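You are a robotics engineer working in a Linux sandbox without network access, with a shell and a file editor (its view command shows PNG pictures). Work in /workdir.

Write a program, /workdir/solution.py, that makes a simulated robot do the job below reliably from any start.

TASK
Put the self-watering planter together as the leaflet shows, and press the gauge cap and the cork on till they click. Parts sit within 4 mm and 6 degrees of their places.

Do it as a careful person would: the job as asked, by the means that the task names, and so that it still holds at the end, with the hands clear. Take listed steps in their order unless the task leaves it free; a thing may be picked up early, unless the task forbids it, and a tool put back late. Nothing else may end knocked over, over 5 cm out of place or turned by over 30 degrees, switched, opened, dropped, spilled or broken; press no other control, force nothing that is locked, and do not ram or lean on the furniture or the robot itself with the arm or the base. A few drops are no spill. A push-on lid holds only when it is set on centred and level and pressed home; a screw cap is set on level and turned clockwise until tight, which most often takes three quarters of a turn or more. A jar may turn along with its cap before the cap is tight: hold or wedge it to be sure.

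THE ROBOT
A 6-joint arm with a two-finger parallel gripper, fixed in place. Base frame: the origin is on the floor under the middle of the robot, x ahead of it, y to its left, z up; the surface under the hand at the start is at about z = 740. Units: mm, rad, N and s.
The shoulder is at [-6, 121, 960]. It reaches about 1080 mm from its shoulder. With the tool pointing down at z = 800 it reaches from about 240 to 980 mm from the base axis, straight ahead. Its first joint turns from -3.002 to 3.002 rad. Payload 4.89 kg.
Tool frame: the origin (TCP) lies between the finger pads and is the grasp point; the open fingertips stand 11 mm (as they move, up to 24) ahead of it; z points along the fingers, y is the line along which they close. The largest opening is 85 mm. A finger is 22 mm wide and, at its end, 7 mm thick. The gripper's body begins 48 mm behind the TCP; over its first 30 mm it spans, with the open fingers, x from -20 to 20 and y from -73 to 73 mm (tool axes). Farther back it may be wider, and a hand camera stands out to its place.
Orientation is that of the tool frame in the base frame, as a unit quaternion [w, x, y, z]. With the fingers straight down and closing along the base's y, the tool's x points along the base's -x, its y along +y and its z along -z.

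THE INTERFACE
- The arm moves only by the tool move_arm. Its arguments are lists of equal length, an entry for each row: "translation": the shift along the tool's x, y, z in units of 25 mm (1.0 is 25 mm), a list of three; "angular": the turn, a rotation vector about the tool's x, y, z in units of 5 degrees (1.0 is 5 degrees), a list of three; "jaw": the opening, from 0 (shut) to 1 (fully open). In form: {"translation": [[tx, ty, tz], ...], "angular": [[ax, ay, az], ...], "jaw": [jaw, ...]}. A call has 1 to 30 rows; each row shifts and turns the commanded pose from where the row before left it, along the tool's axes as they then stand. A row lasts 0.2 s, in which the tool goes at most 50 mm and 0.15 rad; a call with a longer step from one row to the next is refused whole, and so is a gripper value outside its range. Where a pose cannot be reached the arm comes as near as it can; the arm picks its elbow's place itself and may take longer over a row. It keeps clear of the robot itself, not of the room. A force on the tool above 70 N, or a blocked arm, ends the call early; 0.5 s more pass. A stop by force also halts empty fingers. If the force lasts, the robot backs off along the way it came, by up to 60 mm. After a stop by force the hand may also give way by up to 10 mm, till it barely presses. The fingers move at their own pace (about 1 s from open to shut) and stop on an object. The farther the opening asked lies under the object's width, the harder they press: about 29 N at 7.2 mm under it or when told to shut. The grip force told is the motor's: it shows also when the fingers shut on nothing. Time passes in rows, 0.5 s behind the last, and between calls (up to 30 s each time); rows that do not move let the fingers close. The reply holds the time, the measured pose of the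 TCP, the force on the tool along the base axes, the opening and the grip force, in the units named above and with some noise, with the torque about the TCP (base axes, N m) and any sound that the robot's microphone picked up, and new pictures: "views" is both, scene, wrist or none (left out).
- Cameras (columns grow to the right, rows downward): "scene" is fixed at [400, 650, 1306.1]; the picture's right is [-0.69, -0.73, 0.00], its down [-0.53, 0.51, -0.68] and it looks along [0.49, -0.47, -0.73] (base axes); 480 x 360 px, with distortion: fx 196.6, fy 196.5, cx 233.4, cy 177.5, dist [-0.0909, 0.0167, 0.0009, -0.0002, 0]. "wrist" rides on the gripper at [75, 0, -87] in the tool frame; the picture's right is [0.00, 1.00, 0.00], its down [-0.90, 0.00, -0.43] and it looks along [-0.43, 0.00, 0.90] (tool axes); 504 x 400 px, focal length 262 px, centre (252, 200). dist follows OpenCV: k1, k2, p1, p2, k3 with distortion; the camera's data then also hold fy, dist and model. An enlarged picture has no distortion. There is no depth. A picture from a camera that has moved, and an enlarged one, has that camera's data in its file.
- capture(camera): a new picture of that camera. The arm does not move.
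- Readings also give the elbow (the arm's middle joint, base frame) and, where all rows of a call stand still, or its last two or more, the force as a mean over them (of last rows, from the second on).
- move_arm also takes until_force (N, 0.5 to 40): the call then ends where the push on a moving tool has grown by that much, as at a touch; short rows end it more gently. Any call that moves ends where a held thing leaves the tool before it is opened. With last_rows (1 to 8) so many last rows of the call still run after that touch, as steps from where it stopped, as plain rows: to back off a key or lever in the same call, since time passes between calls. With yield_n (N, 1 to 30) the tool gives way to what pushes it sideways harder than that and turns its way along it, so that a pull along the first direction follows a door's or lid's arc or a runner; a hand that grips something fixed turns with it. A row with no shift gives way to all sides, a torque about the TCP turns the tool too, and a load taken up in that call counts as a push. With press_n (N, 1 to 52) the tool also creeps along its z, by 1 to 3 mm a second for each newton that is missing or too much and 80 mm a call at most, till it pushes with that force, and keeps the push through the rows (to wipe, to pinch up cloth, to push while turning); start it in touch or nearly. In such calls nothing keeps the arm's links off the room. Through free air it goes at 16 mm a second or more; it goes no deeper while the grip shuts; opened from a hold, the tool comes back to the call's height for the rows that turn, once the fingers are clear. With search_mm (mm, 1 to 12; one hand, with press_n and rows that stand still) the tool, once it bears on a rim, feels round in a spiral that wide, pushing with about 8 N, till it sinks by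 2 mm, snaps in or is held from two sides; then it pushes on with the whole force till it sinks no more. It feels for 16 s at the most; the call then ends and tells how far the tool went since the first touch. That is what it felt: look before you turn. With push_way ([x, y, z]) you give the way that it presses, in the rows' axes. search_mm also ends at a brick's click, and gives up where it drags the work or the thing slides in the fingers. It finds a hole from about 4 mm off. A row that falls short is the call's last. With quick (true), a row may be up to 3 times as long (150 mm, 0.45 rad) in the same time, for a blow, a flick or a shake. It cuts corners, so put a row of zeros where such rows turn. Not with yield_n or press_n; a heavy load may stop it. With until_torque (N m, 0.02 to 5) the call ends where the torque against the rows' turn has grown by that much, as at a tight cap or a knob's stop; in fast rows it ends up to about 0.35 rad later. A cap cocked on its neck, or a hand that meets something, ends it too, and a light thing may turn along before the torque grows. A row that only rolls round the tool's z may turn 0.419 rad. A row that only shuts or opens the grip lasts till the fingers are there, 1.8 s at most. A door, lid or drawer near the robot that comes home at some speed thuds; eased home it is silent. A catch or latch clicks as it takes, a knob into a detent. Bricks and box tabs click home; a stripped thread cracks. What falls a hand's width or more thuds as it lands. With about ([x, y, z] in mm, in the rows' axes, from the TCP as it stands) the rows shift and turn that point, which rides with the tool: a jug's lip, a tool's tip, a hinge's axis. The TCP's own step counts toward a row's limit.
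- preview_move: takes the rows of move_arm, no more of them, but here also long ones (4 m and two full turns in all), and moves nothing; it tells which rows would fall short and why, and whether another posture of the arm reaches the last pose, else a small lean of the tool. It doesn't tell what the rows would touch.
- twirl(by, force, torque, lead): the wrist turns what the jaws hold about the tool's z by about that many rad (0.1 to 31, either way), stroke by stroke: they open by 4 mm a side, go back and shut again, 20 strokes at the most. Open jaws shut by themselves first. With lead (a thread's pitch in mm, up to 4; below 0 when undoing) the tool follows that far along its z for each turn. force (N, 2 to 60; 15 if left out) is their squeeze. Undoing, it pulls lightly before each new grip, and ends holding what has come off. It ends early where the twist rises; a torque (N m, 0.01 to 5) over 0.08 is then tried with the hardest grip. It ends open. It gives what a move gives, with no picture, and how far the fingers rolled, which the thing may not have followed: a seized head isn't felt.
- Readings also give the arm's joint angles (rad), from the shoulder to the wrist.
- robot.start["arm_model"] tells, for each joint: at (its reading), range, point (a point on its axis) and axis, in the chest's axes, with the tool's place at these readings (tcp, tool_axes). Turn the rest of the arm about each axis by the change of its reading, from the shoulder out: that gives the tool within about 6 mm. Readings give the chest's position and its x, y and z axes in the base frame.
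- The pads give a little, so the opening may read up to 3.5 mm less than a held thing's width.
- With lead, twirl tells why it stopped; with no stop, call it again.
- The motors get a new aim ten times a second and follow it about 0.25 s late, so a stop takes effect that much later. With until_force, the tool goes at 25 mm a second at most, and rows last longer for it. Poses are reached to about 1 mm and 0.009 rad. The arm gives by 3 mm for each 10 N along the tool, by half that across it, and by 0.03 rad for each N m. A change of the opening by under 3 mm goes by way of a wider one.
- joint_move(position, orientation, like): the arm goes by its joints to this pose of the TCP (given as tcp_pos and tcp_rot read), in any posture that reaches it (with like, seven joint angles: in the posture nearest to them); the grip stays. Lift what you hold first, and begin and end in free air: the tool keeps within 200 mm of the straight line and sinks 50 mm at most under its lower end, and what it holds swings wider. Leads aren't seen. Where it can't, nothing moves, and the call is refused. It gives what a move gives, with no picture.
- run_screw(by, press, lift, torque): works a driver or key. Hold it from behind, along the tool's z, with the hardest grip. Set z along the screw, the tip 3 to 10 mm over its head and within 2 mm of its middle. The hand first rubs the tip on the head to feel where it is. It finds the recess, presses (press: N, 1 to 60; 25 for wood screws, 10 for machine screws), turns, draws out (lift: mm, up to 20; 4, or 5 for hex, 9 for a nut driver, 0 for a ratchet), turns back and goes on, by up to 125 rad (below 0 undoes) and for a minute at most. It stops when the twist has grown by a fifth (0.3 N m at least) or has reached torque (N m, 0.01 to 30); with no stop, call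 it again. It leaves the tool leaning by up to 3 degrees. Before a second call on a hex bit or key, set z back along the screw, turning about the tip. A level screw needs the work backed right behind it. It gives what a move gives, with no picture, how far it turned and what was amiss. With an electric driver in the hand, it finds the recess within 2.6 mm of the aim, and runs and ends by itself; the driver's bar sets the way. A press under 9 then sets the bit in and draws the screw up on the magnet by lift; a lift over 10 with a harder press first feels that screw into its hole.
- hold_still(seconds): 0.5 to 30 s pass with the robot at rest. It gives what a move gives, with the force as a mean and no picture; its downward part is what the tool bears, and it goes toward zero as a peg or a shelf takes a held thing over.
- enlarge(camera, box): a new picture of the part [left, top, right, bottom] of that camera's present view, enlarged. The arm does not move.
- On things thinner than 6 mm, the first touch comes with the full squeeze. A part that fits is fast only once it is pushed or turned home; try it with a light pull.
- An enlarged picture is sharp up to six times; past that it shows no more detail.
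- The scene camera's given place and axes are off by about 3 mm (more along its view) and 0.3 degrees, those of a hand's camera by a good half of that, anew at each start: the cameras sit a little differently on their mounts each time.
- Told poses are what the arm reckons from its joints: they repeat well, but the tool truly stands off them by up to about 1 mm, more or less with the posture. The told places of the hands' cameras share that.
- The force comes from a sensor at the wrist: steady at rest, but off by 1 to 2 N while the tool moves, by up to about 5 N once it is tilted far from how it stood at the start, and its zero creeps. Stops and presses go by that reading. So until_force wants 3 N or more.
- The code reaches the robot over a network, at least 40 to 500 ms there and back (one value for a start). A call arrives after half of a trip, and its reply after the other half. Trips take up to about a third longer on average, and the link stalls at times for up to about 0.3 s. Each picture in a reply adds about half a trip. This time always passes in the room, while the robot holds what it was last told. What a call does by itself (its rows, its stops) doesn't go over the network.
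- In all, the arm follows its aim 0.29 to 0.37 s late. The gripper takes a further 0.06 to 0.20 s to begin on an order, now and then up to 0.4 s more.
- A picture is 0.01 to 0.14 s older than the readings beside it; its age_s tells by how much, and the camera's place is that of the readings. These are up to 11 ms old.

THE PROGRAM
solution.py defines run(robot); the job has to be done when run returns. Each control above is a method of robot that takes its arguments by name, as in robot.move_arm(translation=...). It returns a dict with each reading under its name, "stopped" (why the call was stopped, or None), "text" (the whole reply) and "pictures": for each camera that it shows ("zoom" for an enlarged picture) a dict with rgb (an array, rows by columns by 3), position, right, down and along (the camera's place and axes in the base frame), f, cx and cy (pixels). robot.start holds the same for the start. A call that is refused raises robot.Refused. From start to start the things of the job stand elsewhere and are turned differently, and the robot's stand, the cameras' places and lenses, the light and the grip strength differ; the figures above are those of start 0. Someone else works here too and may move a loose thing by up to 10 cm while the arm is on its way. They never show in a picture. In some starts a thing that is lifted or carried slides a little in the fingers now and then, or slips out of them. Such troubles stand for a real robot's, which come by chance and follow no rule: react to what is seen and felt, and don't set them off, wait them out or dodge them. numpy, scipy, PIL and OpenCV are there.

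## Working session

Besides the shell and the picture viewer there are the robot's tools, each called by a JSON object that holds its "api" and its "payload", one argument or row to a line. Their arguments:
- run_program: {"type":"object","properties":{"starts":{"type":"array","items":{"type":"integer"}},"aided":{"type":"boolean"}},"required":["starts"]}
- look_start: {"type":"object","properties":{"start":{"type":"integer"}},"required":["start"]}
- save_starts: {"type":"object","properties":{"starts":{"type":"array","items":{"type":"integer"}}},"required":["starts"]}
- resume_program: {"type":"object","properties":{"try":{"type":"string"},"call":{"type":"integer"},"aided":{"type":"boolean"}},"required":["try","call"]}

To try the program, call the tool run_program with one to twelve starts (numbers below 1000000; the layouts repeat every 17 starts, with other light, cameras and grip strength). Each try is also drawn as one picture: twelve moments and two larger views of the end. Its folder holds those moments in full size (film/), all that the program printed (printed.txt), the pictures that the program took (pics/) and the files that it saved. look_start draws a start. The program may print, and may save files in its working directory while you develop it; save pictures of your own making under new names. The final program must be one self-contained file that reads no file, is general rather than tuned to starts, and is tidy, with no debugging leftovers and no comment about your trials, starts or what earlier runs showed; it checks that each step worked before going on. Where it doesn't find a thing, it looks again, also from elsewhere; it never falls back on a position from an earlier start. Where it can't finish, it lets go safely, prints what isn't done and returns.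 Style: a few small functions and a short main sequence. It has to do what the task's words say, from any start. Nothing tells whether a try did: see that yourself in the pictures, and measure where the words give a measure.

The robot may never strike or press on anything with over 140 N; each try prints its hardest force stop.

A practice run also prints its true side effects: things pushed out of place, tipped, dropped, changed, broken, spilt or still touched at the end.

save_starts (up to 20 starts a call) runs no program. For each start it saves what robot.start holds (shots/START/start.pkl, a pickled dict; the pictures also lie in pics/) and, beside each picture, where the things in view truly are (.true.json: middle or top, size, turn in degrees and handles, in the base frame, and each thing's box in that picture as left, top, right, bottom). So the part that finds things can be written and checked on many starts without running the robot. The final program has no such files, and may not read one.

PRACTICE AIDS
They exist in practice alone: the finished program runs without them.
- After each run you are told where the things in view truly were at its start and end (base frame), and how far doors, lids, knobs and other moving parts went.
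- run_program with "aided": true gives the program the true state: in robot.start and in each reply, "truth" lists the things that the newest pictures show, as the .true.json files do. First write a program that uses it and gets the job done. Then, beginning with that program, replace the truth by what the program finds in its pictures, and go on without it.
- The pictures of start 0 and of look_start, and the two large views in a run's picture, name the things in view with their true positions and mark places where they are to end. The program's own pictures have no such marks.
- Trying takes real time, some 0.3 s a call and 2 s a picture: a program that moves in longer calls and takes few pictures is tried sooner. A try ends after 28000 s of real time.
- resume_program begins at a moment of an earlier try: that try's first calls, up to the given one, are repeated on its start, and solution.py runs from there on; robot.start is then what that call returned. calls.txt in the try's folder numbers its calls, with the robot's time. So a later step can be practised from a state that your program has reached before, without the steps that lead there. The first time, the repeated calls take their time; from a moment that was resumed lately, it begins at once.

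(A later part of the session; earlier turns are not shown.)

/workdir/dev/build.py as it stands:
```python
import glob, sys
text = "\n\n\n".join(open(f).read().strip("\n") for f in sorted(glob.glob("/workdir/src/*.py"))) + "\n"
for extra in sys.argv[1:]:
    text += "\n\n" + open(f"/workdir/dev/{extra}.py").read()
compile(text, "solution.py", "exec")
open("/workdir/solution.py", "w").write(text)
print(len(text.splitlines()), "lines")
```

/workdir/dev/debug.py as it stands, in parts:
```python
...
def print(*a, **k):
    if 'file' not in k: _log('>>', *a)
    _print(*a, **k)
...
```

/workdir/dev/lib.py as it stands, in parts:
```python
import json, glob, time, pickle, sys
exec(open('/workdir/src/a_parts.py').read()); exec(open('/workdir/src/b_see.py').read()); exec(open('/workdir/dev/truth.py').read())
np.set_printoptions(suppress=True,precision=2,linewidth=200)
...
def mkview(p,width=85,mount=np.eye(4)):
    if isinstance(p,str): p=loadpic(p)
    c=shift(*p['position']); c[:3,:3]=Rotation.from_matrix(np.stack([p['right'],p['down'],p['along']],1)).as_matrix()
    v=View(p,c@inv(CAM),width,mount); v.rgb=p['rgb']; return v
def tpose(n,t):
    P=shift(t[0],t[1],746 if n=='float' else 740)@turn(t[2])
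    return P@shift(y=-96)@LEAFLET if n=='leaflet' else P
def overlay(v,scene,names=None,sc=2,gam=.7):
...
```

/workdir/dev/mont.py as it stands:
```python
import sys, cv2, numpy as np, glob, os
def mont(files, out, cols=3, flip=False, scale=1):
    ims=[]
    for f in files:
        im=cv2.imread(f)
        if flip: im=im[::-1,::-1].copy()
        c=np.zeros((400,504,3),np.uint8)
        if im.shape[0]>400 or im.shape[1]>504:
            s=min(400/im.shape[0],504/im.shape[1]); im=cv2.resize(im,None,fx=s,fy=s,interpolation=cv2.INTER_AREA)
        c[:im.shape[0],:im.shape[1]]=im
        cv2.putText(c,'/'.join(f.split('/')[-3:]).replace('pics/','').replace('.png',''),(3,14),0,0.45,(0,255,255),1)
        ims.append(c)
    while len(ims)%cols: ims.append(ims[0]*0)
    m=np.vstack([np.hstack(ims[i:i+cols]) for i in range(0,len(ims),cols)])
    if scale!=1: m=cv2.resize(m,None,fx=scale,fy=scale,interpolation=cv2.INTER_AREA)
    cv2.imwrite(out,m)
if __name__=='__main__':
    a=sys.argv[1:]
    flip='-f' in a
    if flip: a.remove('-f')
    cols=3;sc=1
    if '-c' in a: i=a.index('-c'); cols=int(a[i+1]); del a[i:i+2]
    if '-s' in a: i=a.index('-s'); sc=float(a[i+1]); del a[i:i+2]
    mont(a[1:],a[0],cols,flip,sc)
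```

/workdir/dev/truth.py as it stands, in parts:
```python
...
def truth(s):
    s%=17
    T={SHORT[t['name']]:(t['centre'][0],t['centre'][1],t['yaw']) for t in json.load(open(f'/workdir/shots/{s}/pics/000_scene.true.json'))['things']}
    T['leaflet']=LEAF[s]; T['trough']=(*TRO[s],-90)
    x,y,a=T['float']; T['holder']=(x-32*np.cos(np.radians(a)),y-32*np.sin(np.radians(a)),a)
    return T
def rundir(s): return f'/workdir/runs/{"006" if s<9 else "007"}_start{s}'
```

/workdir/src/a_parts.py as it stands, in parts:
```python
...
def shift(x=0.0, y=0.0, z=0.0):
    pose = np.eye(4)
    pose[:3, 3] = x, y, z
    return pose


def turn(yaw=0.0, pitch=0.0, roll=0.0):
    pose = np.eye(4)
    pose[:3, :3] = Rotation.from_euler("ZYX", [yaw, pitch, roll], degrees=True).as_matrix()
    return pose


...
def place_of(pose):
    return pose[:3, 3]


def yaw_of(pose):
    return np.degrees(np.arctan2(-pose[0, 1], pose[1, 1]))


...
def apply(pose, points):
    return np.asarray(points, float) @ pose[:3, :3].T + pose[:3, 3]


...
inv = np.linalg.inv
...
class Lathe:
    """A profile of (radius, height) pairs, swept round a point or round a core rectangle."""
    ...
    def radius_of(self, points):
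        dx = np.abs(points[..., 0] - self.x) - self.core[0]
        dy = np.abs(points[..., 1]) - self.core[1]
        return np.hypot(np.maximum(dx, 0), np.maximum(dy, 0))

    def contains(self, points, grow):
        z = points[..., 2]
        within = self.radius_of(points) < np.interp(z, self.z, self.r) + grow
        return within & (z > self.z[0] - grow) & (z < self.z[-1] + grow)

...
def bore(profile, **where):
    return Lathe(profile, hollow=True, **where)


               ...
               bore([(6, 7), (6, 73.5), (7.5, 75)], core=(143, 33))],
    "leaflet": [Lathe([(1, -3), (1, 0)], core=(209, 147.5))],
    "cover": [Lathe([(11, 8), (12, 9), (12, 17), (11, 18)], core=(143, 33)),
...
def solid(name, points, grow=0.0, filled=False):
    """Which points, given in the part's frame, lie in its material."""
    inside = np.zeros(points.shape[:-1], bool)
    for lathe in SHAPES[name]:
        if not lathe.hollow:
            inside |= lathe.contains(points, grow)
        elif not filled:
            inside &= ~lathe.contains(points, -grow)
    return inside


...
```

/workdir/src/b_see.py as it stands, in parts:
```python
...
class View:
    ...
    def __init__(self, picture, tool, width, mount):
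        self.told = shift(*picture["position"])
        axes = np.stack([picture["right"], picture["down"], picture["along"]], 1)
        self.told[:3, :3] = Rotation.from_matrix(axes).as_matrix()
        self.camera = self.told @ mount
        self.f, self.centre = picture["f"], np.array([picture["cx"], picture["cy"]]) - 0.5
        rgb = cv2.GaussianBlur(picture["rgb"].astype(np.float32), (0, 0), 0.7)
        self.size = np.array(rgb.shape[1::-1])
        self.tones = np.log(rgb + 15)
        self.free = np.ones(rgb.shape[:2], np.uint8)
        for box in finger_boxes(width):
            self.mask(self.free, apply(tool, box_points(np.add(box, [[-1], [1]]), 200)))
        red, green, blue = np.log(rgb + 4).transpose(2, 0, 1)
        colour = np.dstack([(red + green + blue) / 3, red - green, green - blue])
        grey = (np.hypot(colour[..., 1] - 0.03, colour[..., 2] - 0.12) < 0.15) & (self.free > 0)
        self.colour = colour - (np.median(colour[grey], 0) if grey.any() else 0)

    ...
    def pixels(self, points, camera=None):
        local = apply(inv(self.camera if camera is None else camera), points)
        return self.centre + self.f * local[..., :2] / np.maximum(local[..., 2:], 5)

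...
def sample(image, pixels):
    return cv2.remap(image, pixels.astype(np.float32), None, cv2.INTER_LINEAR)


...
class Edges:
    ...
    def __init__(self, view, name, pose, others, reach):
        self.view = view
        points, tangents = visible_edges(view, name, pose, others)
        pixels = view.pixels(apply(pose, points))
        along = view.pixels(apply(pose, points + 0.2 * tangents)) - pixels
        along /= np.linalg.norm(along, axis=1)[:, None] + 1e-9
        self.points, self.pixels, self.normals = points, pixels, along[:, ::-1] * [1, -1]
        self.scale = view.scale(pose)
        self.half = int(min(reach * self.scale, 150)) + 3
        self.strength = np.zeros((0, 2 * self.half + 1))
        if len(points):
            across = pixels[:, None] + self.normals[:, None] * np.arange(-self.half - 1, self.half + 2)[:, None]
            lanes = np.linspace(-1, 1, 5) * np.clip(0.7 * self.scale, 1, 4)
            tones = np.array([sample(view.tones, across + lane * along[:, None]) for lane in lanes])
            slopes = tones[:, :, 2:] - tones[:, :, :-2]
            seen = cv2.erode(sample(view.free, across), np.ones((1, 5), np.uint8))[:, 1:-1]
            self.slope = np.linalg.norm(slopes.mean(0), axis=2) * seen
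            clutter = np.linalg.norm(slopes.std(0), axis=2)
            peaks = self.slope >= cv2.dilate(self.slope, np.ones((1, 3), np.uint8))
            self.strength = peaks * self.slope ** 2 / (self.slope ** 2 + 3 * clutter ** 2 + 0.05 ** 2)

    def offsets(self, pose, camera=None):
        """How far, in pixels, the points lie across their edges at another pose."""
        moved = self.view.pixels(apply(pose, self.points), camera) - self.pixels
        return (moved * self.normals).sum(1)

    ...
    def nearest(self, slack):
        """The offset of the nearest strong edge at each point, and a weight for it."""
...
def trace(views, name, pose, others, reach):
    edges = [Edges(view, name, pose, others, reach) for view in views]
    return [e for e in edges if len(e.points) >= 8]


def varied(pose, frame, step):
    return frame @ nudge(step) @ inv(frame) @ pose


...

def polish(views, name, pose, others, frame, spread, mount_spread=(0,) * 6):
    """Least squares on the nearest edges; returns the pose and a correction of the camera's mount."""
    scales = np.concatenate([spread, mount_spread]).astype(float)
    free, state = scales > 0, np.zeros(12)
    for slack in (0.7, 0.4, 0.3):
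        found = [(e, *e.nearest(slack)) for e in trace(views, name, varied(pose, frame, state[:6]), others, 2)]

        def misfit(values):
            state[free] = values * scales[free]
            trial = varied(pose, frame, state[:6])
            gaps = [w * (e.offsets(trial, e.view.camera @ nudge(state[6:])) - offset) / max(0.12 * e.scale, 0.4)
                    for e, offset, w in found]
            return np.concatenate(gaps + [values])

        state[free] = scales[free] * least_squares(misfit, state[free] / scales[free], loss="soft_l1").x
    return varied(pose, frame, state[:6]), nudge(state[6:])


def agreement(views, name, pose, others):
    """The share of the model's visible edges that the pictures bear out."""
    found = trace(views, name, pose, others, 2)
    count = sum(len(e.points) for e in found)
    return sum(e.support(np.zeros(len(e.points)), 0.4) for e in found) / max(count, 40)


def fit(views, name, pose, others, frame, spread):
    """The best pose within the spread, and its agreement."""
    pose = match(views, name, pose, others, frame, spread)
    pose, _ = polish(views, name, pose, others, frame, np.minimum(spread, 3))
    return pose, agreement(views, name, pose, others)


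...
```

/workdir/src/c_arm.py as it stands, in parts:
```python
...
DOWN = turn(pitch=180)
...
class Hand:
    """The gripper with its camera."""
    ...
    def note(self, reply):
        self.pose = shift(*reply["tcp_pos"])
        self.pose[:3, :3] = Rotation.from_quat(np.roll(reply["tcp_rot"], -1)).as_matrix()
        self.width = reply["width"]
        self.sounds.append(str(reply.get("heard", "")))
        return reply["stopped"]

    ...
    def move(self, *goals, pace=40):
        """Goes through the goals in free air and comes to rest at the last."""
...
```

```bash
cd /workdir/runs/009_start4; python3 ../../dev/mont.py -c 3 -s 0.85 /tmp/m.png f019*.jpg f020*.jpg f021*.jpg f022*.jpg f024*.jpg f025*.jpg f026*.jpg f028*.jpg f029*.jpg; grep -E "truth|fit" log.txt | grep -v recognise | tail -n +24 | cut -c1-170
```

```text
[84 174s]    truth green [637.0, 6.0, 845.0] -> [668.0, 120.0, 912.0] 97.0 0 [857.0, 967.0]
[87 177s] fit029 measure_held green a=0.35 at [669.3 120.2 852.2] yaw -135.1 d [-1.6  0.7  5. ] [-1.1 -0.   0. ] err [ 0.95 -0.66] dz -5.3
[88 177s] fit030 track cover a=0.53 at [673.1 232.1 809. ] yaw 89.5 d [5.2 2.7 0. ] [-0.  -0.  -0.4] err [4.1  2.11] dz 0.0
[89 180s]    truth green [667.0, 121.0, 912.0] -> [671.0, 124.0, 891.0] 96.0 1 [836.0, 947.0]
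[90 182s]    truth green [671.0, 124.0, 891.0] -> [672.0, 125.0, 882.0] 96.0 2 [826.0, 937.0]
[91 184s]    truth green [672.0, 125.0, 882.0] -> [671.0, 124.0, 849.0] 97.0 2 [793.0, 905.0]
[92 186s]    truth green [671.0, 124.0, 849.0] -> [671.0, 125.0, 846.0] 97.0 1 [791.0, 902.0]
[95 190s] fit031 place green a=0.84 at [673.1 126.5 791.7] yaw 89.5 d [ 2.4 -1.   6.7] [0.1 0.4 0. ] err [3.2  1.91] dz 1.6
[99 199s] fit032 track orange a=0.74 at [ 626.8 -141.6  740. ] yaw -0.0 d [0.4 0.5 0. ] [0. 0. 0.] err [-3.22  0.37] dz 0.0
[104 208s]    truth orange [630.0, -142.0, 782.0] -> [628.0, -140.0, 782.0] -72.0 0 [740.0, 823.0]
[105 211s]    truth orange [628.0, -140.0, 782.0] -> [628.0, -140.0, 831.0] -72.0 0 [790.0, 873.0]
[106 217s]    truth orange [628.0, -140.0, 831.0] -> [671.0, 190.0, 900.0] 153.0 0 [858.0, 942.0]
[109 220s] fit033 measure_held orange a=0.37 at [674.3 189.4 853.1] yaw -135.4 d [-4.8  0.9  4.5] [-0.5  2.6  0. ] err [ 1.69 -2.56] dz -6.0
[110 220s] fit034 track cover a=0.60 at [673.5 234.5 809. ] yaw 90.2 d [0.4 2.4 0. ] [-0.  -0.   0.8] err [3.47 2.48] dz 0.0
[111 223s]    truth orange [672.0, 190.0, 899.0] -> [672.0, 197.0, 877.0] 154.0 3 [834.0, 920.0]
[112 225s]    truth orange [672.0, 197.0, 877.0] -> [672.0, 197.0, 868.0] 154.0 3 [825.0, 912.0]
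[113 228s]    truth orange [672.0, 197.0, 868.0] -> [672.0, 196.0, 841.0] 154.0 3 [797.0, 884.0]
[114 229s]    truth orange [672.0, 196.0, 841.0] -> [671.0, 193.0, 834.0] 149.0 1 [792.0, 876.0]
[118 234s] fit035 place orange a=0.59 at [671.9 191.9 789.5] yaw 90.2 d [-2.5  1.7  4.5] [2.  1.9 0. ] err [2.37 0.3 ] dz -3.4
[122 244s] fit036 track blue a=0.71 at [ 717.4 -111.2  740. ] yaw -0.0 d [0.  0.7 0. ] [0. 0. 0.] err [-3.64  0.85] dz 0.0
[126 252s]    truth blue [721.0, -112.0, 789.0] -> [718.0, -110.0, 789.0] 77.0 0 [740.0, 839.0]
[127 254s]    truth blue [718.0, -110.0, 789.0] -> [718.0, -110.0, 839.0] 77.0 0 [789.0, 888.0]
[130 263s]    truth blue [718.0, -110.0, 840.0] -> [674.0, 261.0, 908.0] -58.0 0 [858.0, 957.0]
[132 265s] fit037 measure_held blue a=0.37 at [675.2 259.2 851. ] yaw -134.7 d [-4.1  0.8  6. ] [-0.4  1.3  0. ] err [ 0.78 -2.73] dz -5.4
[133 265s] fit038 track cover a=0.65 at [673. 236. 809.] yaw 89.6 d [-0.4  1.5  0. ] [ 0.  -0.  -0.7] err [2.02 2.03] dz 0.0
[134 268s]    truth blue [674.0, 261.0, 906.0] -> [672.0, 267.0, 886.0] -59.0 1 [835.0, 936.0]
[135 270s]    truth blue [672.0, 267.0, 886.0] -> [672.0, 266.0, 877.0] -59.0 2 [826.0, 928.0]
[136 273s]    truth cover [671.0, 234.0, 830.0] -> [671.0, 237.0, 830.0] 90.0 1 [809.0, 851.0]
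[136 273s]    truth green [671.0, 125.0, 846.0] -> [671.0, 128.0, 847.0] 98.0 0 [792.0, 902.0]
[136 273s]    truth orange [671.0, 193.0, 834.0] -> [670.0, 196.0, 834.0] 149.0 0 [792.0, 875.0]
[136 273s]    truth blue [672.0, 266.0, 877.0] -> [672.0, 267.0, 844.0] -58.0 2 [794.0, 895.0]
[137 275s]    truth green [671.0, 128.0, 847.0] -> [671.0, 130.0, 849.0] 98.0 2 [793.0, 905.0]
[137 275s]    truth blue [672.0, 267.0, 844.0] -> [672.0, 267.0, 839.0] -58.0 2 [788.0, 890.0]
[138 277s]    truth green [671.0, 130.0, 849.0] -> [671.0, 133.0, 851.0] 98.0 4 [794.0, 908.0]
[142 282s] fit039 place blue a=0.77 at [673.9 268.9 788.9] yaw 89.5 d [ 4.9 -0.6  3.9] [ 0.5  0.9 -0. ] err [3.36 2.67] dz 1.5
[146 290s] fit040 track tube a=0.75 at [757.  329.5 740. ] yaw -0.0 d [-0.2  1.5  0. ] [0. 0. 0.] err [-3.04  2.49] dz 0.0
[152 301s]    truth tube [760.0, 327.0, 788.0] -> [759.0, 331.0, 788.0] -149.0 1 [740.0, 836.0]
[153 303s]    truth tube [759.0, 331.0, 788.0] -> [760.0, 331.0, 838.0] -149.0 1 [789.0, 886.0]
[156 311s]    truth tube [759.0, 332.0, 838.0] -> [674.0, 361.0, 905.0] 105.0 1 [856.0, 953.0]
[157 311s] fit041 measure_held tube a=0.34 at [675.3 370.2 857.7] yaw -105.5 d [ 0.5  0.6 -0.4] [-0.7  4.4 -0. ] err [0.63 5.66] dz 1.0
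[158 311s] fit042 track cover a=0.65 at [673.7 241.1 809. ] yaw 89.9 d [0.6 5.1 0. ] [ 0.  -0.   0.4] err [2.66 3.12] dz 0.0
[159 314s]    truth tube [674.0, 361.0, 905.0] -> [673.0, 364.0, 878.0] 106.0 4 [829.0, 928.0]
[160 316s]    truth tube [673.0, 364.0, 878.0] -> [673.0, 364.0, 875.0] 106.0 4 [826.0, 925.0]
[161 317s]    truth tube [673.0, 364.0, 875.0] -> [650.0, 424.0, 814.0] -102.0 143 [763.0, 864.0]
[162 320s]    truth tube [650.0, 424.0, 814.0] -> [569.0, 574.0, 753.0] -143.0 87 [730.0, 777.0]
[164 321s] fit043 place tube a=0.22 at [673.9 371.4 763.6] yaw 89.9 d [ 2.3 -0.   6.6] [-0.5 -3.1 -0. ] err [ 104.45 -205.22] dz 33.1
[167 329s] fit044 track float a=0.75 at [761.3  16.5 746. ] yaw -0.0 d [-0.5 -0.3  0. ] [0. 0. 0.] err [-3.73  0.48] dz 0.0
[173 340s]    truth float [765.0, 16.0, 803.0] -> [763.0, 18.0, 803.0] -89.0 1 [746.0, 860.0]
[174 342s]    truth float [763.0, 18.0, 803.0] -> [763.0, 17.0, 853.0] -89.0 1 [796.0, 911.0]
[176 350s]    truth float [763.0, 18.0, 853.0] -> [671.0, 367.0, 941.0] 137.0 1 [884.0, 998.0]
[179 353s] fit045 measure_held float a=0.67 at [676.  370.2 886.2] yaw -135.2 d [ 1.3  2.6 -3.1] [ 0.3 -0.   0. ] err [3.34 3.43] dz 2.2
[180 353s] fit046 track cover a=0.68 at [673.1 241.4 809. ] yaw 89.7 d [-0.6  0.2 -0. ] [-0.  -0.  -0.2] err [2.08 3.35] dz 0.0
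[181 356s]    truth float [674.0, 367.0, 941.0] -> [671.0, 366.0, 911.0] 136.0 0 [854.0, 968.0]
[182 358s]    truth float [671.0, 366.0, 911.0] -> [671.0, 366.0, 902.0] 136.0 0 [845.0, 959.0]
[183 363s]    truth float [671.0, 366.0, 902.0] -> [671.0, 366.0, 818.0] 136.0 0 [761.0, 875.0]
[184 365s]    truth float [671.0, 366.0, 818.0] -> [670.0, 367.0, 810.0] 136.0 0 [753.0, 867.0]
[185 366s]    truth float [670.0, 367.0, 810.0] -> [670.0, 367.0, 804.0] 135.0 0 [747.0, 861.0]
[188 370s] fit047 place float a=0.26 at [670.6 367.6 767.1] yaw 89.7 d [-1.8  3.   6.1] [ 2.3 -1.4  0. ] err [ 2.88 -0.78] dz 19.8
[190 378s] fit048 track cap a=0.59 at [762.6 419.4 740. ] yaw -0.0 d [-0.9 -1.8  0. ] [0. 0. 0.] err [-3.35 -0.61] dz 0.0
[196 389s]    truth cap [764.0, 421.0, 766.0] -> [764.0, 422.0, 816.0] -11.0 1 [790.0, 842.0]
[197 396s]    truth cap [764.0, 422.0, 816.0] -> [673.0, 369.0, 908.0] -161.0 1 [882.0, 934.0]
[199 397s] fit049 measure_held cap a=0.34 at [674.7 367.1 885.2] yaw -150.2 d [-2.2  0.7 -1.9] [-0.2  0.5 -0. ] err [0.59 0.01] dz 2.1
[200 397s] fit050 track cover a=0.45 at [673.8 240.6 809. ] yaw 90.1 d [ 0.7 -0.7  0. ] [ 0.  -0.   0.4] err [2.8  2.63] dz 0.0
[201 400s]    truth cap [674.0, 367.0, 909.0] -> [672.0, 369.0, 880.0] -161.0 0 [855.0, 906.0]
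[204 405s]    truth cap [672.0, 369.0, 881.0] -> [674.0, 369.0, 871.0] -161.0 0 [846.0, 897.0]
[206 408s]    truth cap [673.0, 370.0, 872.0] -> [672.0, 369.0, 864.0] -161.0 0 [838.0, 890.0]
[207 411s]    truth cap [672.0, 369.0, 864.0] -> [673.0, 369.0, 853.0] -161.0 1 [827.0, 879.0]
[211 418s] fit051 place cap a=0.47 at [675.6 371.8 842. ] yaw 90.1 d [ 3.1 -2.  -3. ] [ 0.  1. -0.] err [2.65 3.2 ] dz 14.7
[215 427s] fit052 track cork a=0.78 at [451.8 554.1 740. ] yaw -0.0 d [-0.  -0.4  0. ] [0. 0. 0.] err [-3.17  1.05] dz 0.0
[223 441s]    truth cork [455.0, 553.0, 755.0] -> [453.0, 556.0, 755.0] 101.0 0 [740.0, 769.0]
[224 443s]    truth cork [453.0, 556.0, 755.0] -> [453.0, 555.0, 805.0] 101.0 0 [790.0, 819.0]
[225 449s]    truth cork [453.0, 555.0, 805.0] -> [673.0, 320.0, 890.0] -34.0 1 [875.0, 904.0]
[227 450s] fit053 measure_held cork a=0.40 at [674.1 317.6 869.1] yaw -135.2 d [-6.2  0.7  5.8] [-0.1  1.1  0. ] err [ 1.13 -3.6 ] dz -6.1
[228 450s] fit054 track cover a=0.76 at [673.2 240.4 809. ] yaw 89.8 d [-0.6 -0.2  0. ] [-0.  -0.  -0.3] err [2.21 2.4 ] dz 0.0
[229 453s]    truth cork [673.0, 321.0, 890.0] -> [673.0, 327.0, 870.0] -34.0 1 [855.0, 885.0]
[230 456s]    truth cork [673.0, 327.0, 870.0] -> [673.0, 327.0, 861.0] -34.0 1 [846.0, 876.0]
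[233 462s]    truth cork [674.0, 327.0, 860.0] -> [671.0, 322.0, 858.0] -35.0 23 [837.0, 880.0]
[234 465s]    truth cork [671.0, 322.0, 858.0] -> [670.0, 320.0, 856.0] -38.0 32 [832.0, 879.0]
[236 466s] fit055 place cork a=0.48 at [673.  320.3 836.2] yaw 89.8 d [-3.1  0.5  4.2] [-2.2  0.2  0. ] err [2.46 0.37] dz 3.8
```

View /tmp/m.png

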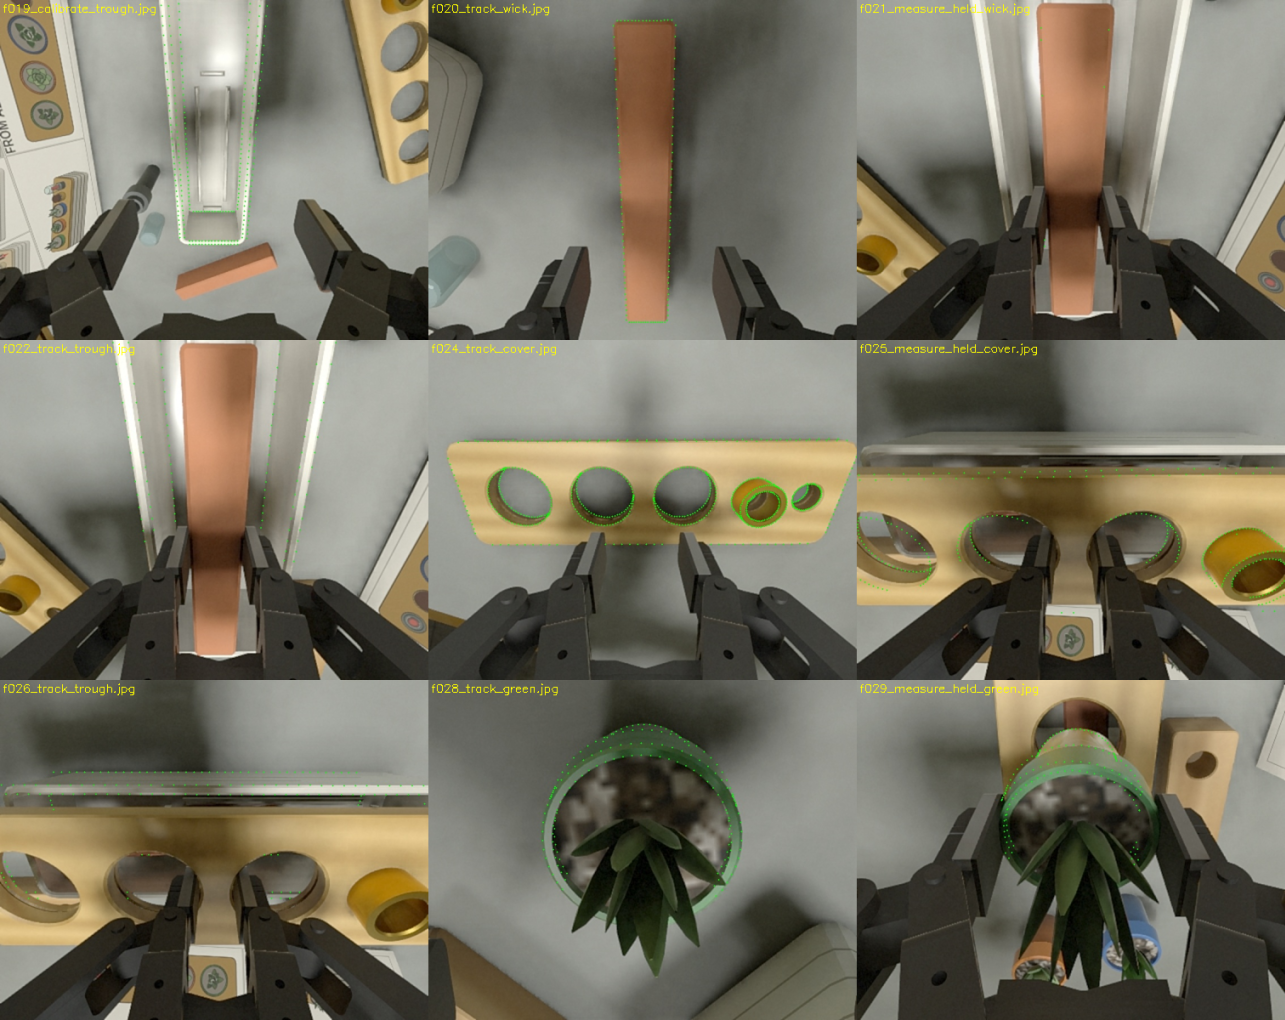

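```bash
cd /workdir; cat > dev/exp1.py <<'EOF'
def run(robot):
    np.set_printoptions(suppress=True, precision=2, linewidth=200)
    hand = Hand(robot)
    G = shift(670, 200, 900) @ turn(90) @ DOWN
    hand.move(G)
    def st(tag, C):
        e = hand.pose @ inv(C)
        print(tag, (place_of(hand.pose) - place_of(C)).round(1), Rotation.from_matrix(e[:3, :3]).as_rotvec(degrees=True).round(2))
    C = hand.pose.copy()
    def rel(d, n=1, rest=0):
        global_rows = [(C[:3, :3].T @ np.array(d) / n / 25).tolist()] * n + [[0, 0, 0]] * rest
        hand.note(robot.move_arm(translation=global_rows, angular=[[0, 0, 0]] * (n + rest), jaw=[1] * (n + rest)))
        C[:3, 3] += d
        st(f'{d} n{n} r{rest}', C)
    for d, n in (((0, 0, -30), 1), ((20, 0, 0), 1), ((0, 20, 0), 5), ((-20, -20, 30), 10)):
        rel(d, n)
        for k in range(3):
            hand.note(robot.hold_still(seconds=0.5 + k)); st('   hold', C)
    for d in ((.5, 0, 0), (.5, 0, 0), (-.5, 0, 0), (-.5, 0, 0), (0, .5, 0), (0, .5, 0), (0, -.5, 0), (0, -.5, 0), (0, 0, .1), (0, 0, .1), (0, 0, .1), (0, 0, -1), (0, 0, -1)):
        rel(d, 1, 2)
    for k in range(4):
        rel((0, 0, -8), 6); rel((0, 0, 8), 6)
EOF
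python3 dev/build.py exp1
python3 - <<'EOF'
s=open('/workdir/src/a_parts.py').read()
s=s.replace('''        within = self.radius_of(points) < np.interp(z, self.z, self.r) + grow
''','''        within = self.radius_of(points) < np.interp(z, self.z, self.r) + (-grow if self.hollow else grow)
''').replace("inside &= ~lathe.contains(points, -grow)","inside &= ~lathe.contains(points, grow)")
open('/workdir/src/a_parts.py','w').write(s)
EOF
cat > /tmp/c.py <<'EOF'
exec(open('/workdir/dev/lib.py').read())
for s in range(int(sys.argv[1]),int(sys.argv[2])):
    T=truth(s); scene={k:tpose(k,T[k]) for k in T}; tp=scene.pop('trough')
    A=[];b=[];sh=[];ya=[]
    for f in sorted(glob.glob(rundir(s)+'/pics/*wrist.png'))[5:8]:
        v=mkview(f); p,a=fit([v],'trough',tp,scene,shift(*place_of(tp)),(8,8,5,0,0,1.5))
        A.append(np.hstack([np.eye(3)[:,:2],-v.told[:3,:3]])); b.append(place_of(p)-place_of(tp)); sh.append(a); ya.append(yaw_of(p)+90)
    A=np.vstack(A); b=np.hstack(b); x=np.linalg.lstsq(A,b,rcond=None)[0]
    print(s,'pos',x[:2],'mount',x[2:],'res',(b-A@x).round(1),np.array(sh),np.array(ya),flush=True)
print(v.args if 0 else place_of(v.told)-place_of(tp))
EOF
export OMP_NUM_THREADS=1; python3 /tmp/c.py 0 9 > /tmp/o1 & python3 /tmp/c.py 9 17 > /tmp/o2; wait; cat /tmp/o1 /tmp/o2
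```

```text
885 lines
0 pos [ 0.07 -0.2 ] mount [-1.05 -0.09 -1.51] res [ 0.  -0.1  0.1 -0.1  0.  -0.3  0.1  0.   0.2] [0.88 0.81 0.83] [0.08 0.12 0.04]
1 pos [0.16 0.38] mount [ 1.7   1.33 -1.87] res [-0.   0.1 -0.3  0.1 -0.1  0.1 -0.1 -0.   0.2] [0.86 0.81 0.85] [0.21 0.21 0.17]
2 pos [-0.16  0.52] mount [ 1.07  1.13 -1.92] res [-0.   0.1 -0.5  0.1 -0.1 -0.1 -0.1 -0.   0.6] [0.81 0.75 0.79] [0.02 0.09 0.01]
3 pos [-0.33  0.33] mount [-2.41 -0.16 -2.49] res [ 0.   0.  -0.4 -0.  -0.   0.1 -0.   0.   0.3] [0.85 0.71 0.8 ] [ 0.    0.07 -0.03]
4 pos [0.25 0.25] mount [-0.9   3.18  0.1 ] res [-0.   0.1 -0.5  0.1 -0.1  0.1 -0.1 -0.   0.4] [0.89 0.79 0.83] [-0.   -0.06 -0.09]
5 pos [-0.44 -0.55] mount [-0.13 -0.38 -5.83] res [-0.   0.1  0.3  0.1 -0.1 -0.2 -0.1 -0.  -0.1] [0.81 0.74 0.81] [0.06 0.17 0.03]
6 pos [ 0.57 -0.25] mount [ 1.49  0.41 -3.03] res [ 0.1  0.1  0.1  0.1 -0.2 -0.  -0.1  0.1 -0. ] [0.84 0.77 0.84] [0.15 0.2  0.16]
7 pos [-0.23  0.78] mount [ 1.48  1.02 -1.78] res [ 0.1  0.  -0.1 -0.  -0.1  0.1 -0.   0.1  0. ] [0.86 0.74 0.79] [0.17 0.13 0.08]
8 pos [ 0.03 -0.13] mount [ 0.79 -0.37 -2.76] res [ 0.1  0.  -0.1 -0.1 -0.1  0.3 -0.   0.1 -0.3] [0.87 0.74 0.84] [-0.11 -0.15 -0.14]
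[ -0.1 -62.4 391.3]
9 pos [ 1.23 -1.67] mount [ 1.48  1.33 -2.01] res [-0.  -0.1 -0.3 -0.   0.1  0.1  0.1 -0.   0.2] [0.86 0.75 0.84] [-0.1   0.07 -0.02]
10 pos [0.39 1.24] mount [ 0.74 -1.24  1.49] res [-0.  -0.1 -0.1 -0.   0.1 -0.2  0.1 -0.   0.2] [0.88 0.82 0.86] [0.39 0.36 0.22]
11 pos [ 0.22 -0.26] mount [-0.2   0.35 -1.13] res [ 0.   0.   0.1  0.  -0.   0.3 -0.   0.  -0.4] [0.84 0.75 0.79] [0.31 0.25 0.33]
12 pos [-0.82 -0.74] mount [-0.39  1.26 -3.42] res [-0.1 -0.   0.   0.1  0.1 -0.1  0.  -0.1  0.1] [0.84 0.79 0.83] [ 0.02  0.22 -0.01]
13 pos [0.4  0.32] mount [-1.35  1.62 -3.39] res [-0.1 -0.1  0.   0.1  0.2 -0.   0.1 -0.1 -0. ] [0.88 0.83 0.89] [0.06 0.08 0.01]
14 pos [-0.88  1.12] mount [-0.33 -3.29 -1.27] res [ 1.5  0.   0.3 -1.4 -1.5 -0.4 -0.   1.5  0.1] [0.83 0.8  0.71] [0.16 0.15 0.12]
15 pos [0.04 0.68] mount [-0.84 -3.06 -1.08] res [-0.1  0.1 -0.1  0.2 -0.1 -0.3 -0.1 -0.1  0.4] [0.83 0.81 0.81] [0.08 0.02 0.01]
16 pos [ 0.13 -0.58] mount [-0.38 -0.9   0.18] res [ 0.  -0.1 -0.1 -0.1  0.1  0.   0.1  0.   0. ] [0.87 0.78 0.82] [-0.05 -0.07 -0.06]
[  0.  -61.5 391.3]
```

{"api": "run_program", "payload": {
  "starts": [4],
  "aided": true
}}

```text
start 4: the program ran to its end; ended at 74 s after 38 calls; force stops 0; side effects: none; picture: runs/010_start4/film.png
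truly, at the start (base frame, mm): clay wick middle [648.0, 524.0, 758.0], turned 28.0 degrees; bamboo cover middle [437.0, 187.0, 758.0], turned -62.0 degrees; green potted succulent middle [639.0, 4.0, 795.0], turned -128.0 degrees; orange potted succulent middle [630.0, -142.0, 782.0], turned -71.0 degrees; blue potted succulent middle [721.0, -112.0, 789.0], turned 76.0 degrees; gauge tube middle [760.0, 327.0, 788.0], turned -149.0 degrees; red float middle [765.0, 16.0, 803.0], turned -89.0 degrees; gauge cap middle [766.0, 420.0, 765.0], turned -9.0 degrees; filler cork middle [455.0, 553.0, 755.0], turned 100.0 degrees; ceramic trough middle [670.0, 250.0, 777.0], turned -90.0 degrees
truly, at the end (base frame, mm): clay wick middle [648.0, 524.0, 758.0], turned 28.0 degrees; bamboo cover middle [437.0, 187.0, 758.0], turned -62.0 degrees; green potted succulent middle [639.0, 4.0, 795.0], turned -128.0 degrees; orange potted succulent middle [630.0, -142.0, 782.0], turned -71.0 degrees; blue potted succulent middle [721.0, -112.0, 789.0], turned 76.0 degrees; gauge tube middle [760.0, 327.0, 788.0], turned -149.0 degrees; red float middle [765.0, 16.0, 803.0], turned -89.0 degrees; gauge cap middle [766.0, 420.0, 765.0], turned -9.0 degrees; filler cork middle [455.0, 553.0, 755.0], turned 100.0 degrees; ceramic trough middle [670.0, 250.0, 777.0], turned -90.0 degrees; gauge holder middle [765.0, 48.0, 758.0], turned -89.0 degrees; planter leaflet middle [938.0, 265.0, 873.0], turned -95.0 degrees
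(0, 0, -30) n1 r0 [-0.3  0.1  0.1] [-0.    0.16  0.  ]
   hold [-0.3  0.1  0.4] [ 0. -0. -0.]
   hold [-0.3  0.1  0.4] [ 0. -0. -0.]
   hold [-0.3  0.1  0.4] [ 0. -0. -0.]
(20, 0, 0) n1 r0 [-0.5  0.1  0.4] [-0.    0.16  0.  ]
   hold [-0.6  0.   0.5] [ 0. -0. -0.]
   hold [-0.6  0.   0.4] [ 0. -0. -0.]
   hold [-0.6  0.   0.5] [ 0. -0. -0.]
(0, 20, 0) n5 r0 [-0.1  0.4  0.7] [ 0. -0. -0.]
   hold [-0.1  0.3  0.8] [ 0. -0. -0.]
   hold [-0.1  0.3  0.8] [ 0. -0. -0.]
   hold [-0.1  0.3  0.8] [ 0. -0. -0.]
(-20, -20, 30) n10 r0 [-0.6  0.   0. ] [ 0. -0. -0.]
   hold [-0.5  0.1  0.1] [ 0. -0. -0.]
   hold [-0.5  0.1  0.1] [ 0. -0. -0.]
   hold [-0.5  0.1  0.1] [ 0. -0. -0.]
(0.5, 0, 0) n1 r2 [0.1 0.  0.1] [ 0. -0. -0.]
(0.5, 0, 0) n1 r2 [-0.5  0.   0.1] [ 0. -0. -0.]
(-0.5, 0, 0) n1 r2 [0.  0.  0.1] [ 0. -0. -0.]
(-0.5, 0, 0) n1 r2 [-0.5  0.4  0.1] [ 0. -0. -0.]
(0, 0.5, 0) n1 r2 [-0.5 -0.2  0.1] [ 0. -0. -0.]
(0, 0.5, 0) n1 r2 [-0.3  0.1  0.1] [ 0. -0. -0.]
(0, -0.5, 0) n1 r2 [-0.3  0.6  0.1] [ 0. -0. -0.]
(0, -0.5, 0) n1 r2 [-0.3  0.1  0.1] [ 0. -0. -0.]
(0, 0, 0.1) n1 r2 [-0.3  0.1  0. ] [ 0. -0. -0.]
(0, 0, 0.1) n1 r2 [-0.3  0.1 -0.1] [ 0. -0. -0.]
(0, 0, 0.1) n1 r2 [-0.3  0.1 -0.2] [ 0. -0. -0.]
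(0, 0, -1) n1 r2 [-0.3  0.1  0.8] [ 0. -0. -0.]
(0, 0, -1) n1 r2 [-0.4  0.1  0.9] [ 0. -0. -0.]
(0, 0, -8) n6 r0 [-0.2  0.2  0.2] [ 0. -0. -0.]
(0, 0, 8) n6 r0 [-0.4  0.2  0.5] [ 0. -0. -0.]
(0, 0, -8) n6 r0 [-0.5  0.   0.9] [ 0. -0. -0.]
(0, 0, 8) n6 r0 [-0.3  0.1  0.1] [ 0. -0. -0.]
(0, 0, -8) n6 r0 [-0.5  0.3  0.7] [ 0. -0. -0.]
(0, 0, 8) n6 r0 [-0.5  0.2 -0.1] [ 0. -0. -0.]
(0, 0, -8) n6 r0 [-0.5  0.2  0.3] [ 0. -0. -0.]
(0, 0, 8) n6 r0 [-0.6  0.1  0.6] [ 0. -0. -0.]
```

```bash
cd /workdir
python3 - <<'EOF'
s=open('/workdir/src/b_see.py').read()
s=s.replace("        self.tones = np.log(rgb + 15)\n","        self.tones = rgb + 15\n")
old=s[s.index("            slopes = tones[:, :, 2:]"):s.index("    def offsets")]
new='''            slopes, level = tones[:, :, 2:] - tones[:, :, :-2], tones.mean(0)[:, 1:-1] + 1
            seen = cv2.erode(sample(view.free, across), np.ones((1, 5), np.uint8))[:, 1:-1]
            self.slope = np.linalg.norm(slopes.mean(0), axis=2)
            step, clutter = (((x / level) ** 2).sum(2) for x in (slopes.mean(0), slopes.std(0)))
            peaks = self.slope >= cv2.dilate(self.slope, np.ones((1, 3), np.uint8))
            self.strength = seen * peaks * step / (step + 3 * clutter + 0.05 ** 2)

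'''
s=s.replace(old,new)
a=s.index('def polish'); b=s.index('def agreement')
s=s[:a]+'''def polish(views, name, pose, others, frame, spread):
    """Least squares on the nearest edges."""
    axes = np.diag(spread)[np.flatnonzero(spread)]
    shares = np.zeros(len(axes))
    for slack in (0.7, 0.4, 0.3):
        found = [(e, *e.nearest(slack)) for e in trace(views, name, varied(pose, frame, shares @ axes), others, 2)]

        def misfit(values):
            trial = varied(pose, frame, values @ axes)
            gaps = [w * (e.offsets(trial) - offset) / max(0.12 * e.scale, 0.4) for e, offset, w in found]
            return np.concatenate(gaps + [values])

        shares = least_squares(misfit, shares, loss="soft_l1").x
    return varied(pose, frame, shares @ axes)


'''+s[b:]
s=s.replace("    pose, _ = polish(views, name, pose, others, frame, np.minimum(spread, 3))","    pose = polish(views, name, pose, others, frame, np.minimum(spread, 3.0))")
s=s.replace('''    def offsets(self, pose, camera=None):
        """How far, in pixels, the points lie across their edges at another pose."""
        moved = self.view.pixels(apply(pose, self.points), camera) - self.pixels''','''    def offsets(self, pose):
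        """How far, in pixels, the points lie across their edges at another pose."""
        moved = self.view.pixels(apply(pose, self.points)) - self.pixels''')
open('/workdir/src/b_see.py','w').write(s)
s=open('/workdir/src/a_parts.py').read()
s=s.replace('''    "leaflet": [''','''    "cradle": [Lathe([(1, 6), (1, 14)], core=(98, 18), x=-40), bore([(1, 6), (1, 14)], core=(95.5, 15.5), x=-40)],
    "leaflet": [''')
open('/workdir/src/a_parts.py','w').write(s)
EOF
cat >> /tmp/c.py <<'EOF'
EOF
sed -i 's/ya.append(yaw_of(p)+90)/ya.append(agreement([v],"cradle",p,{"trough":p})); ya.append(agreement([v],"cradle",p@turn(180),{"trough":p}))/' /tmp/c.py
export OMP_NUM_THREADS=1; python3 /tmp/c.py 0 9 > /tmp/o1 & python3 /tmp/c.py 9 17 > /tmp/o2; wait; cat /tmp/o1 /tmp/o2
cat > /tmp/g.py <<'EOF'
exec(open('/workdir/dev/lib.py').read())
s=4; T=truth(s); scene={k:tpose(k,T[k]) for k in T}; tp=scene.pop('trough'); ims=[]
for f in sorted(glob.glob(rundir(s)+'/pics/*wrist.png'))[6:8]:
    v=mkview(f); p,a=fit([v],'trough',tp,scene,shift(*place_of(tp)),(8,8,5,0,0,1.5))
    im=overlay(v,{'trough':p,'cradle':p},sc=4,gam=1.3); ims.append(im)
cv2.imwrite('/tmp/m.png',np.hstack([ims[0][150:1150,400:1600],ims[1][0:1000,750:1300]]))
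EOF
python3 /tmp/g.py
```

```text
0 pos [ 0.09 -0.22] mount [-1.07 -0.12 -1.64] res [ 0.  -0.1  0.  -0.1  0.1 -0.3  0.1  0.   0.3] [0.85 0.79 0.81] [0.45 0.45 0.42 0.42 0.37 0.37]
1 pos [0.18 0.41] mount [ 1.69  1.33 -2.01] res [-0.   0.1 -0.3  0.1 -0.1  0.2 -0.1 -0.   0.1] [0.8  0.78 0.81] [0.39 0.39 0.38 0.38 0.42 0.42]
2 pos [-0.12  0.56] mount [ 1.06  1.12 -2.21] res [-0.   0.1 -0.5  0.1 -0.1 -0.  -0.1 -0.   0.6] [0.82 0.69 0.82] [0.33 0.33 0.31 0.31 0.34 0.34]
3 pos [-0.3   0.37] mount [-2.41 -0.2  -2.65] res [ 0.  -0.  -0.4 -0.  -0.   0.2  0.   0.   0.2] [0.82 0.67 0.78] [0.38 0.38 0.37 0.37 0.36 0.36]
4 pos [0.3  0.27] mount [-0.91  3.14 -0.01] res [-0.   0.1 -0.6  0.1 -0.   0.1 -0.1 -0.   0.5] [0.88 0.74 0.8 ] [0.38 0.38 0.33 0.33 0.34 0.34]
5 pos [-0.37 -0.52] mount [-0.14 -0.38 -6.05] res [-0.   0.1  0.3  0.1 -0.  -0.3 -0.1 -0.   0. ] [0.78 0.72 0.81] [0.43 0.43 0.33 0.33 0.36 0.36]
6 pos [ 0.59 -0.24] mount [ 1.48  0.38 -3.16] res [ 0.   0.1  0.   0.1 -0.2  0.  -0.1  0.  -0. ] [0.8  0.76 0.83] [0.39 0.39 0.38 0.38 0.4  0.4 ]
7 pos [-0.19  0.8 ] mount [ 1.47  1.02 -1.92] res [ 0.1  0.  -0.1 -0.  -0.1  0.1 -0.   0.1 -0. ] [0.87 0.75 0.82] [0.32 0.32 0.3  0.3  0.33 0.33]
8 pos [ 0.07 -0.12] mount [ 0.77 -0.39 -2.86] res [ 0.1  0.  -0.1 -0.1 -0.1  0.3 -0.   0.1 -0.2] [0.84 0.71 0.81] [0.41 0.41 0.34 0.34 0.42 0.42]
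[ -0.1 -62.4 391.3]
9 pos [ 0.97 -2.41] mount [ 2.2   1.11 -0.12] res [ 1.   0.4 -2.5 -0.6 -1.4  4.3 -0.4  1.  -1.8] [0.84 0.66 0.82] [0.42 0.42 0.35 0.35 0.38 0.38]
10 pos [0.42 1.27] mount [ 0.74 -1.26  1.34] res [-0.  -0.1 -0.1 -0.   0.1 -0.1  0.1 -0.   0.2] [0.85 0.79 0.84] [0.41 0.41 0.32 0.32 0.34 0.34]
11 pos [ 0.28 -0.24] mount [-0.22  0.33 -1.32] res [-0.   0.   0.1  0.  -0.   0.2 -0.  -0.  -0.3] [0.82 0.71 0.79] [0.38 0.38 0.38 0.38 0.39 0.39]
12 pos [-0.81 -0.72] mount [-0.38  1.23 -3.59] res [-0.1 -0.  -0.   0.1  0.1 -0.1  0.  -0.1  0.1] [0.81 0.75 0.8 ] [0.41 0.41 0.34 0.34 0.39 0.39]
13 pos [0.47 0.34] mount [-1.35  1.61 -3.51] res [-0.1 -0.  -0.1  0.1  0.2 -0.   0.  -0.1  0.1] [0.84 0.78 0.88] [0.39 0.39 0.29 0.29 0.41 0.41]
14 pos [ 0.47 -2.66] mount [-1.56  0.08  0.92] res [-1.1 -0.  -1.3  1.1  1.1 -2.   0.  -1.1  3.3] [0.8  0.77 0.69] [0.42 0.42 0.36 0.36 0.36 0.36]
15 pos [0.13 0.7 ] mount [-0.8  -3.07 -1.25] res [-0.1  0.1 -0.1  0.1 -0.  -0.2 -0.1 -0.1  0.3] [0.81 0.75 0.8 ] [0.42 0.42 0.38 0.38 0.32 0.32]
16 pos [ 0.18 -0.53] mount [-0.38 -0.96  0.02] res [ 0.  -0.1 -0.1 -0.1  0.1 -0.   0.1  0.   0.1] [0.83 0.75 0.78] [0.49 0.49 0.36 0.36 0.4  0.4 ]
[  0.  -61.5 391.3]
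```

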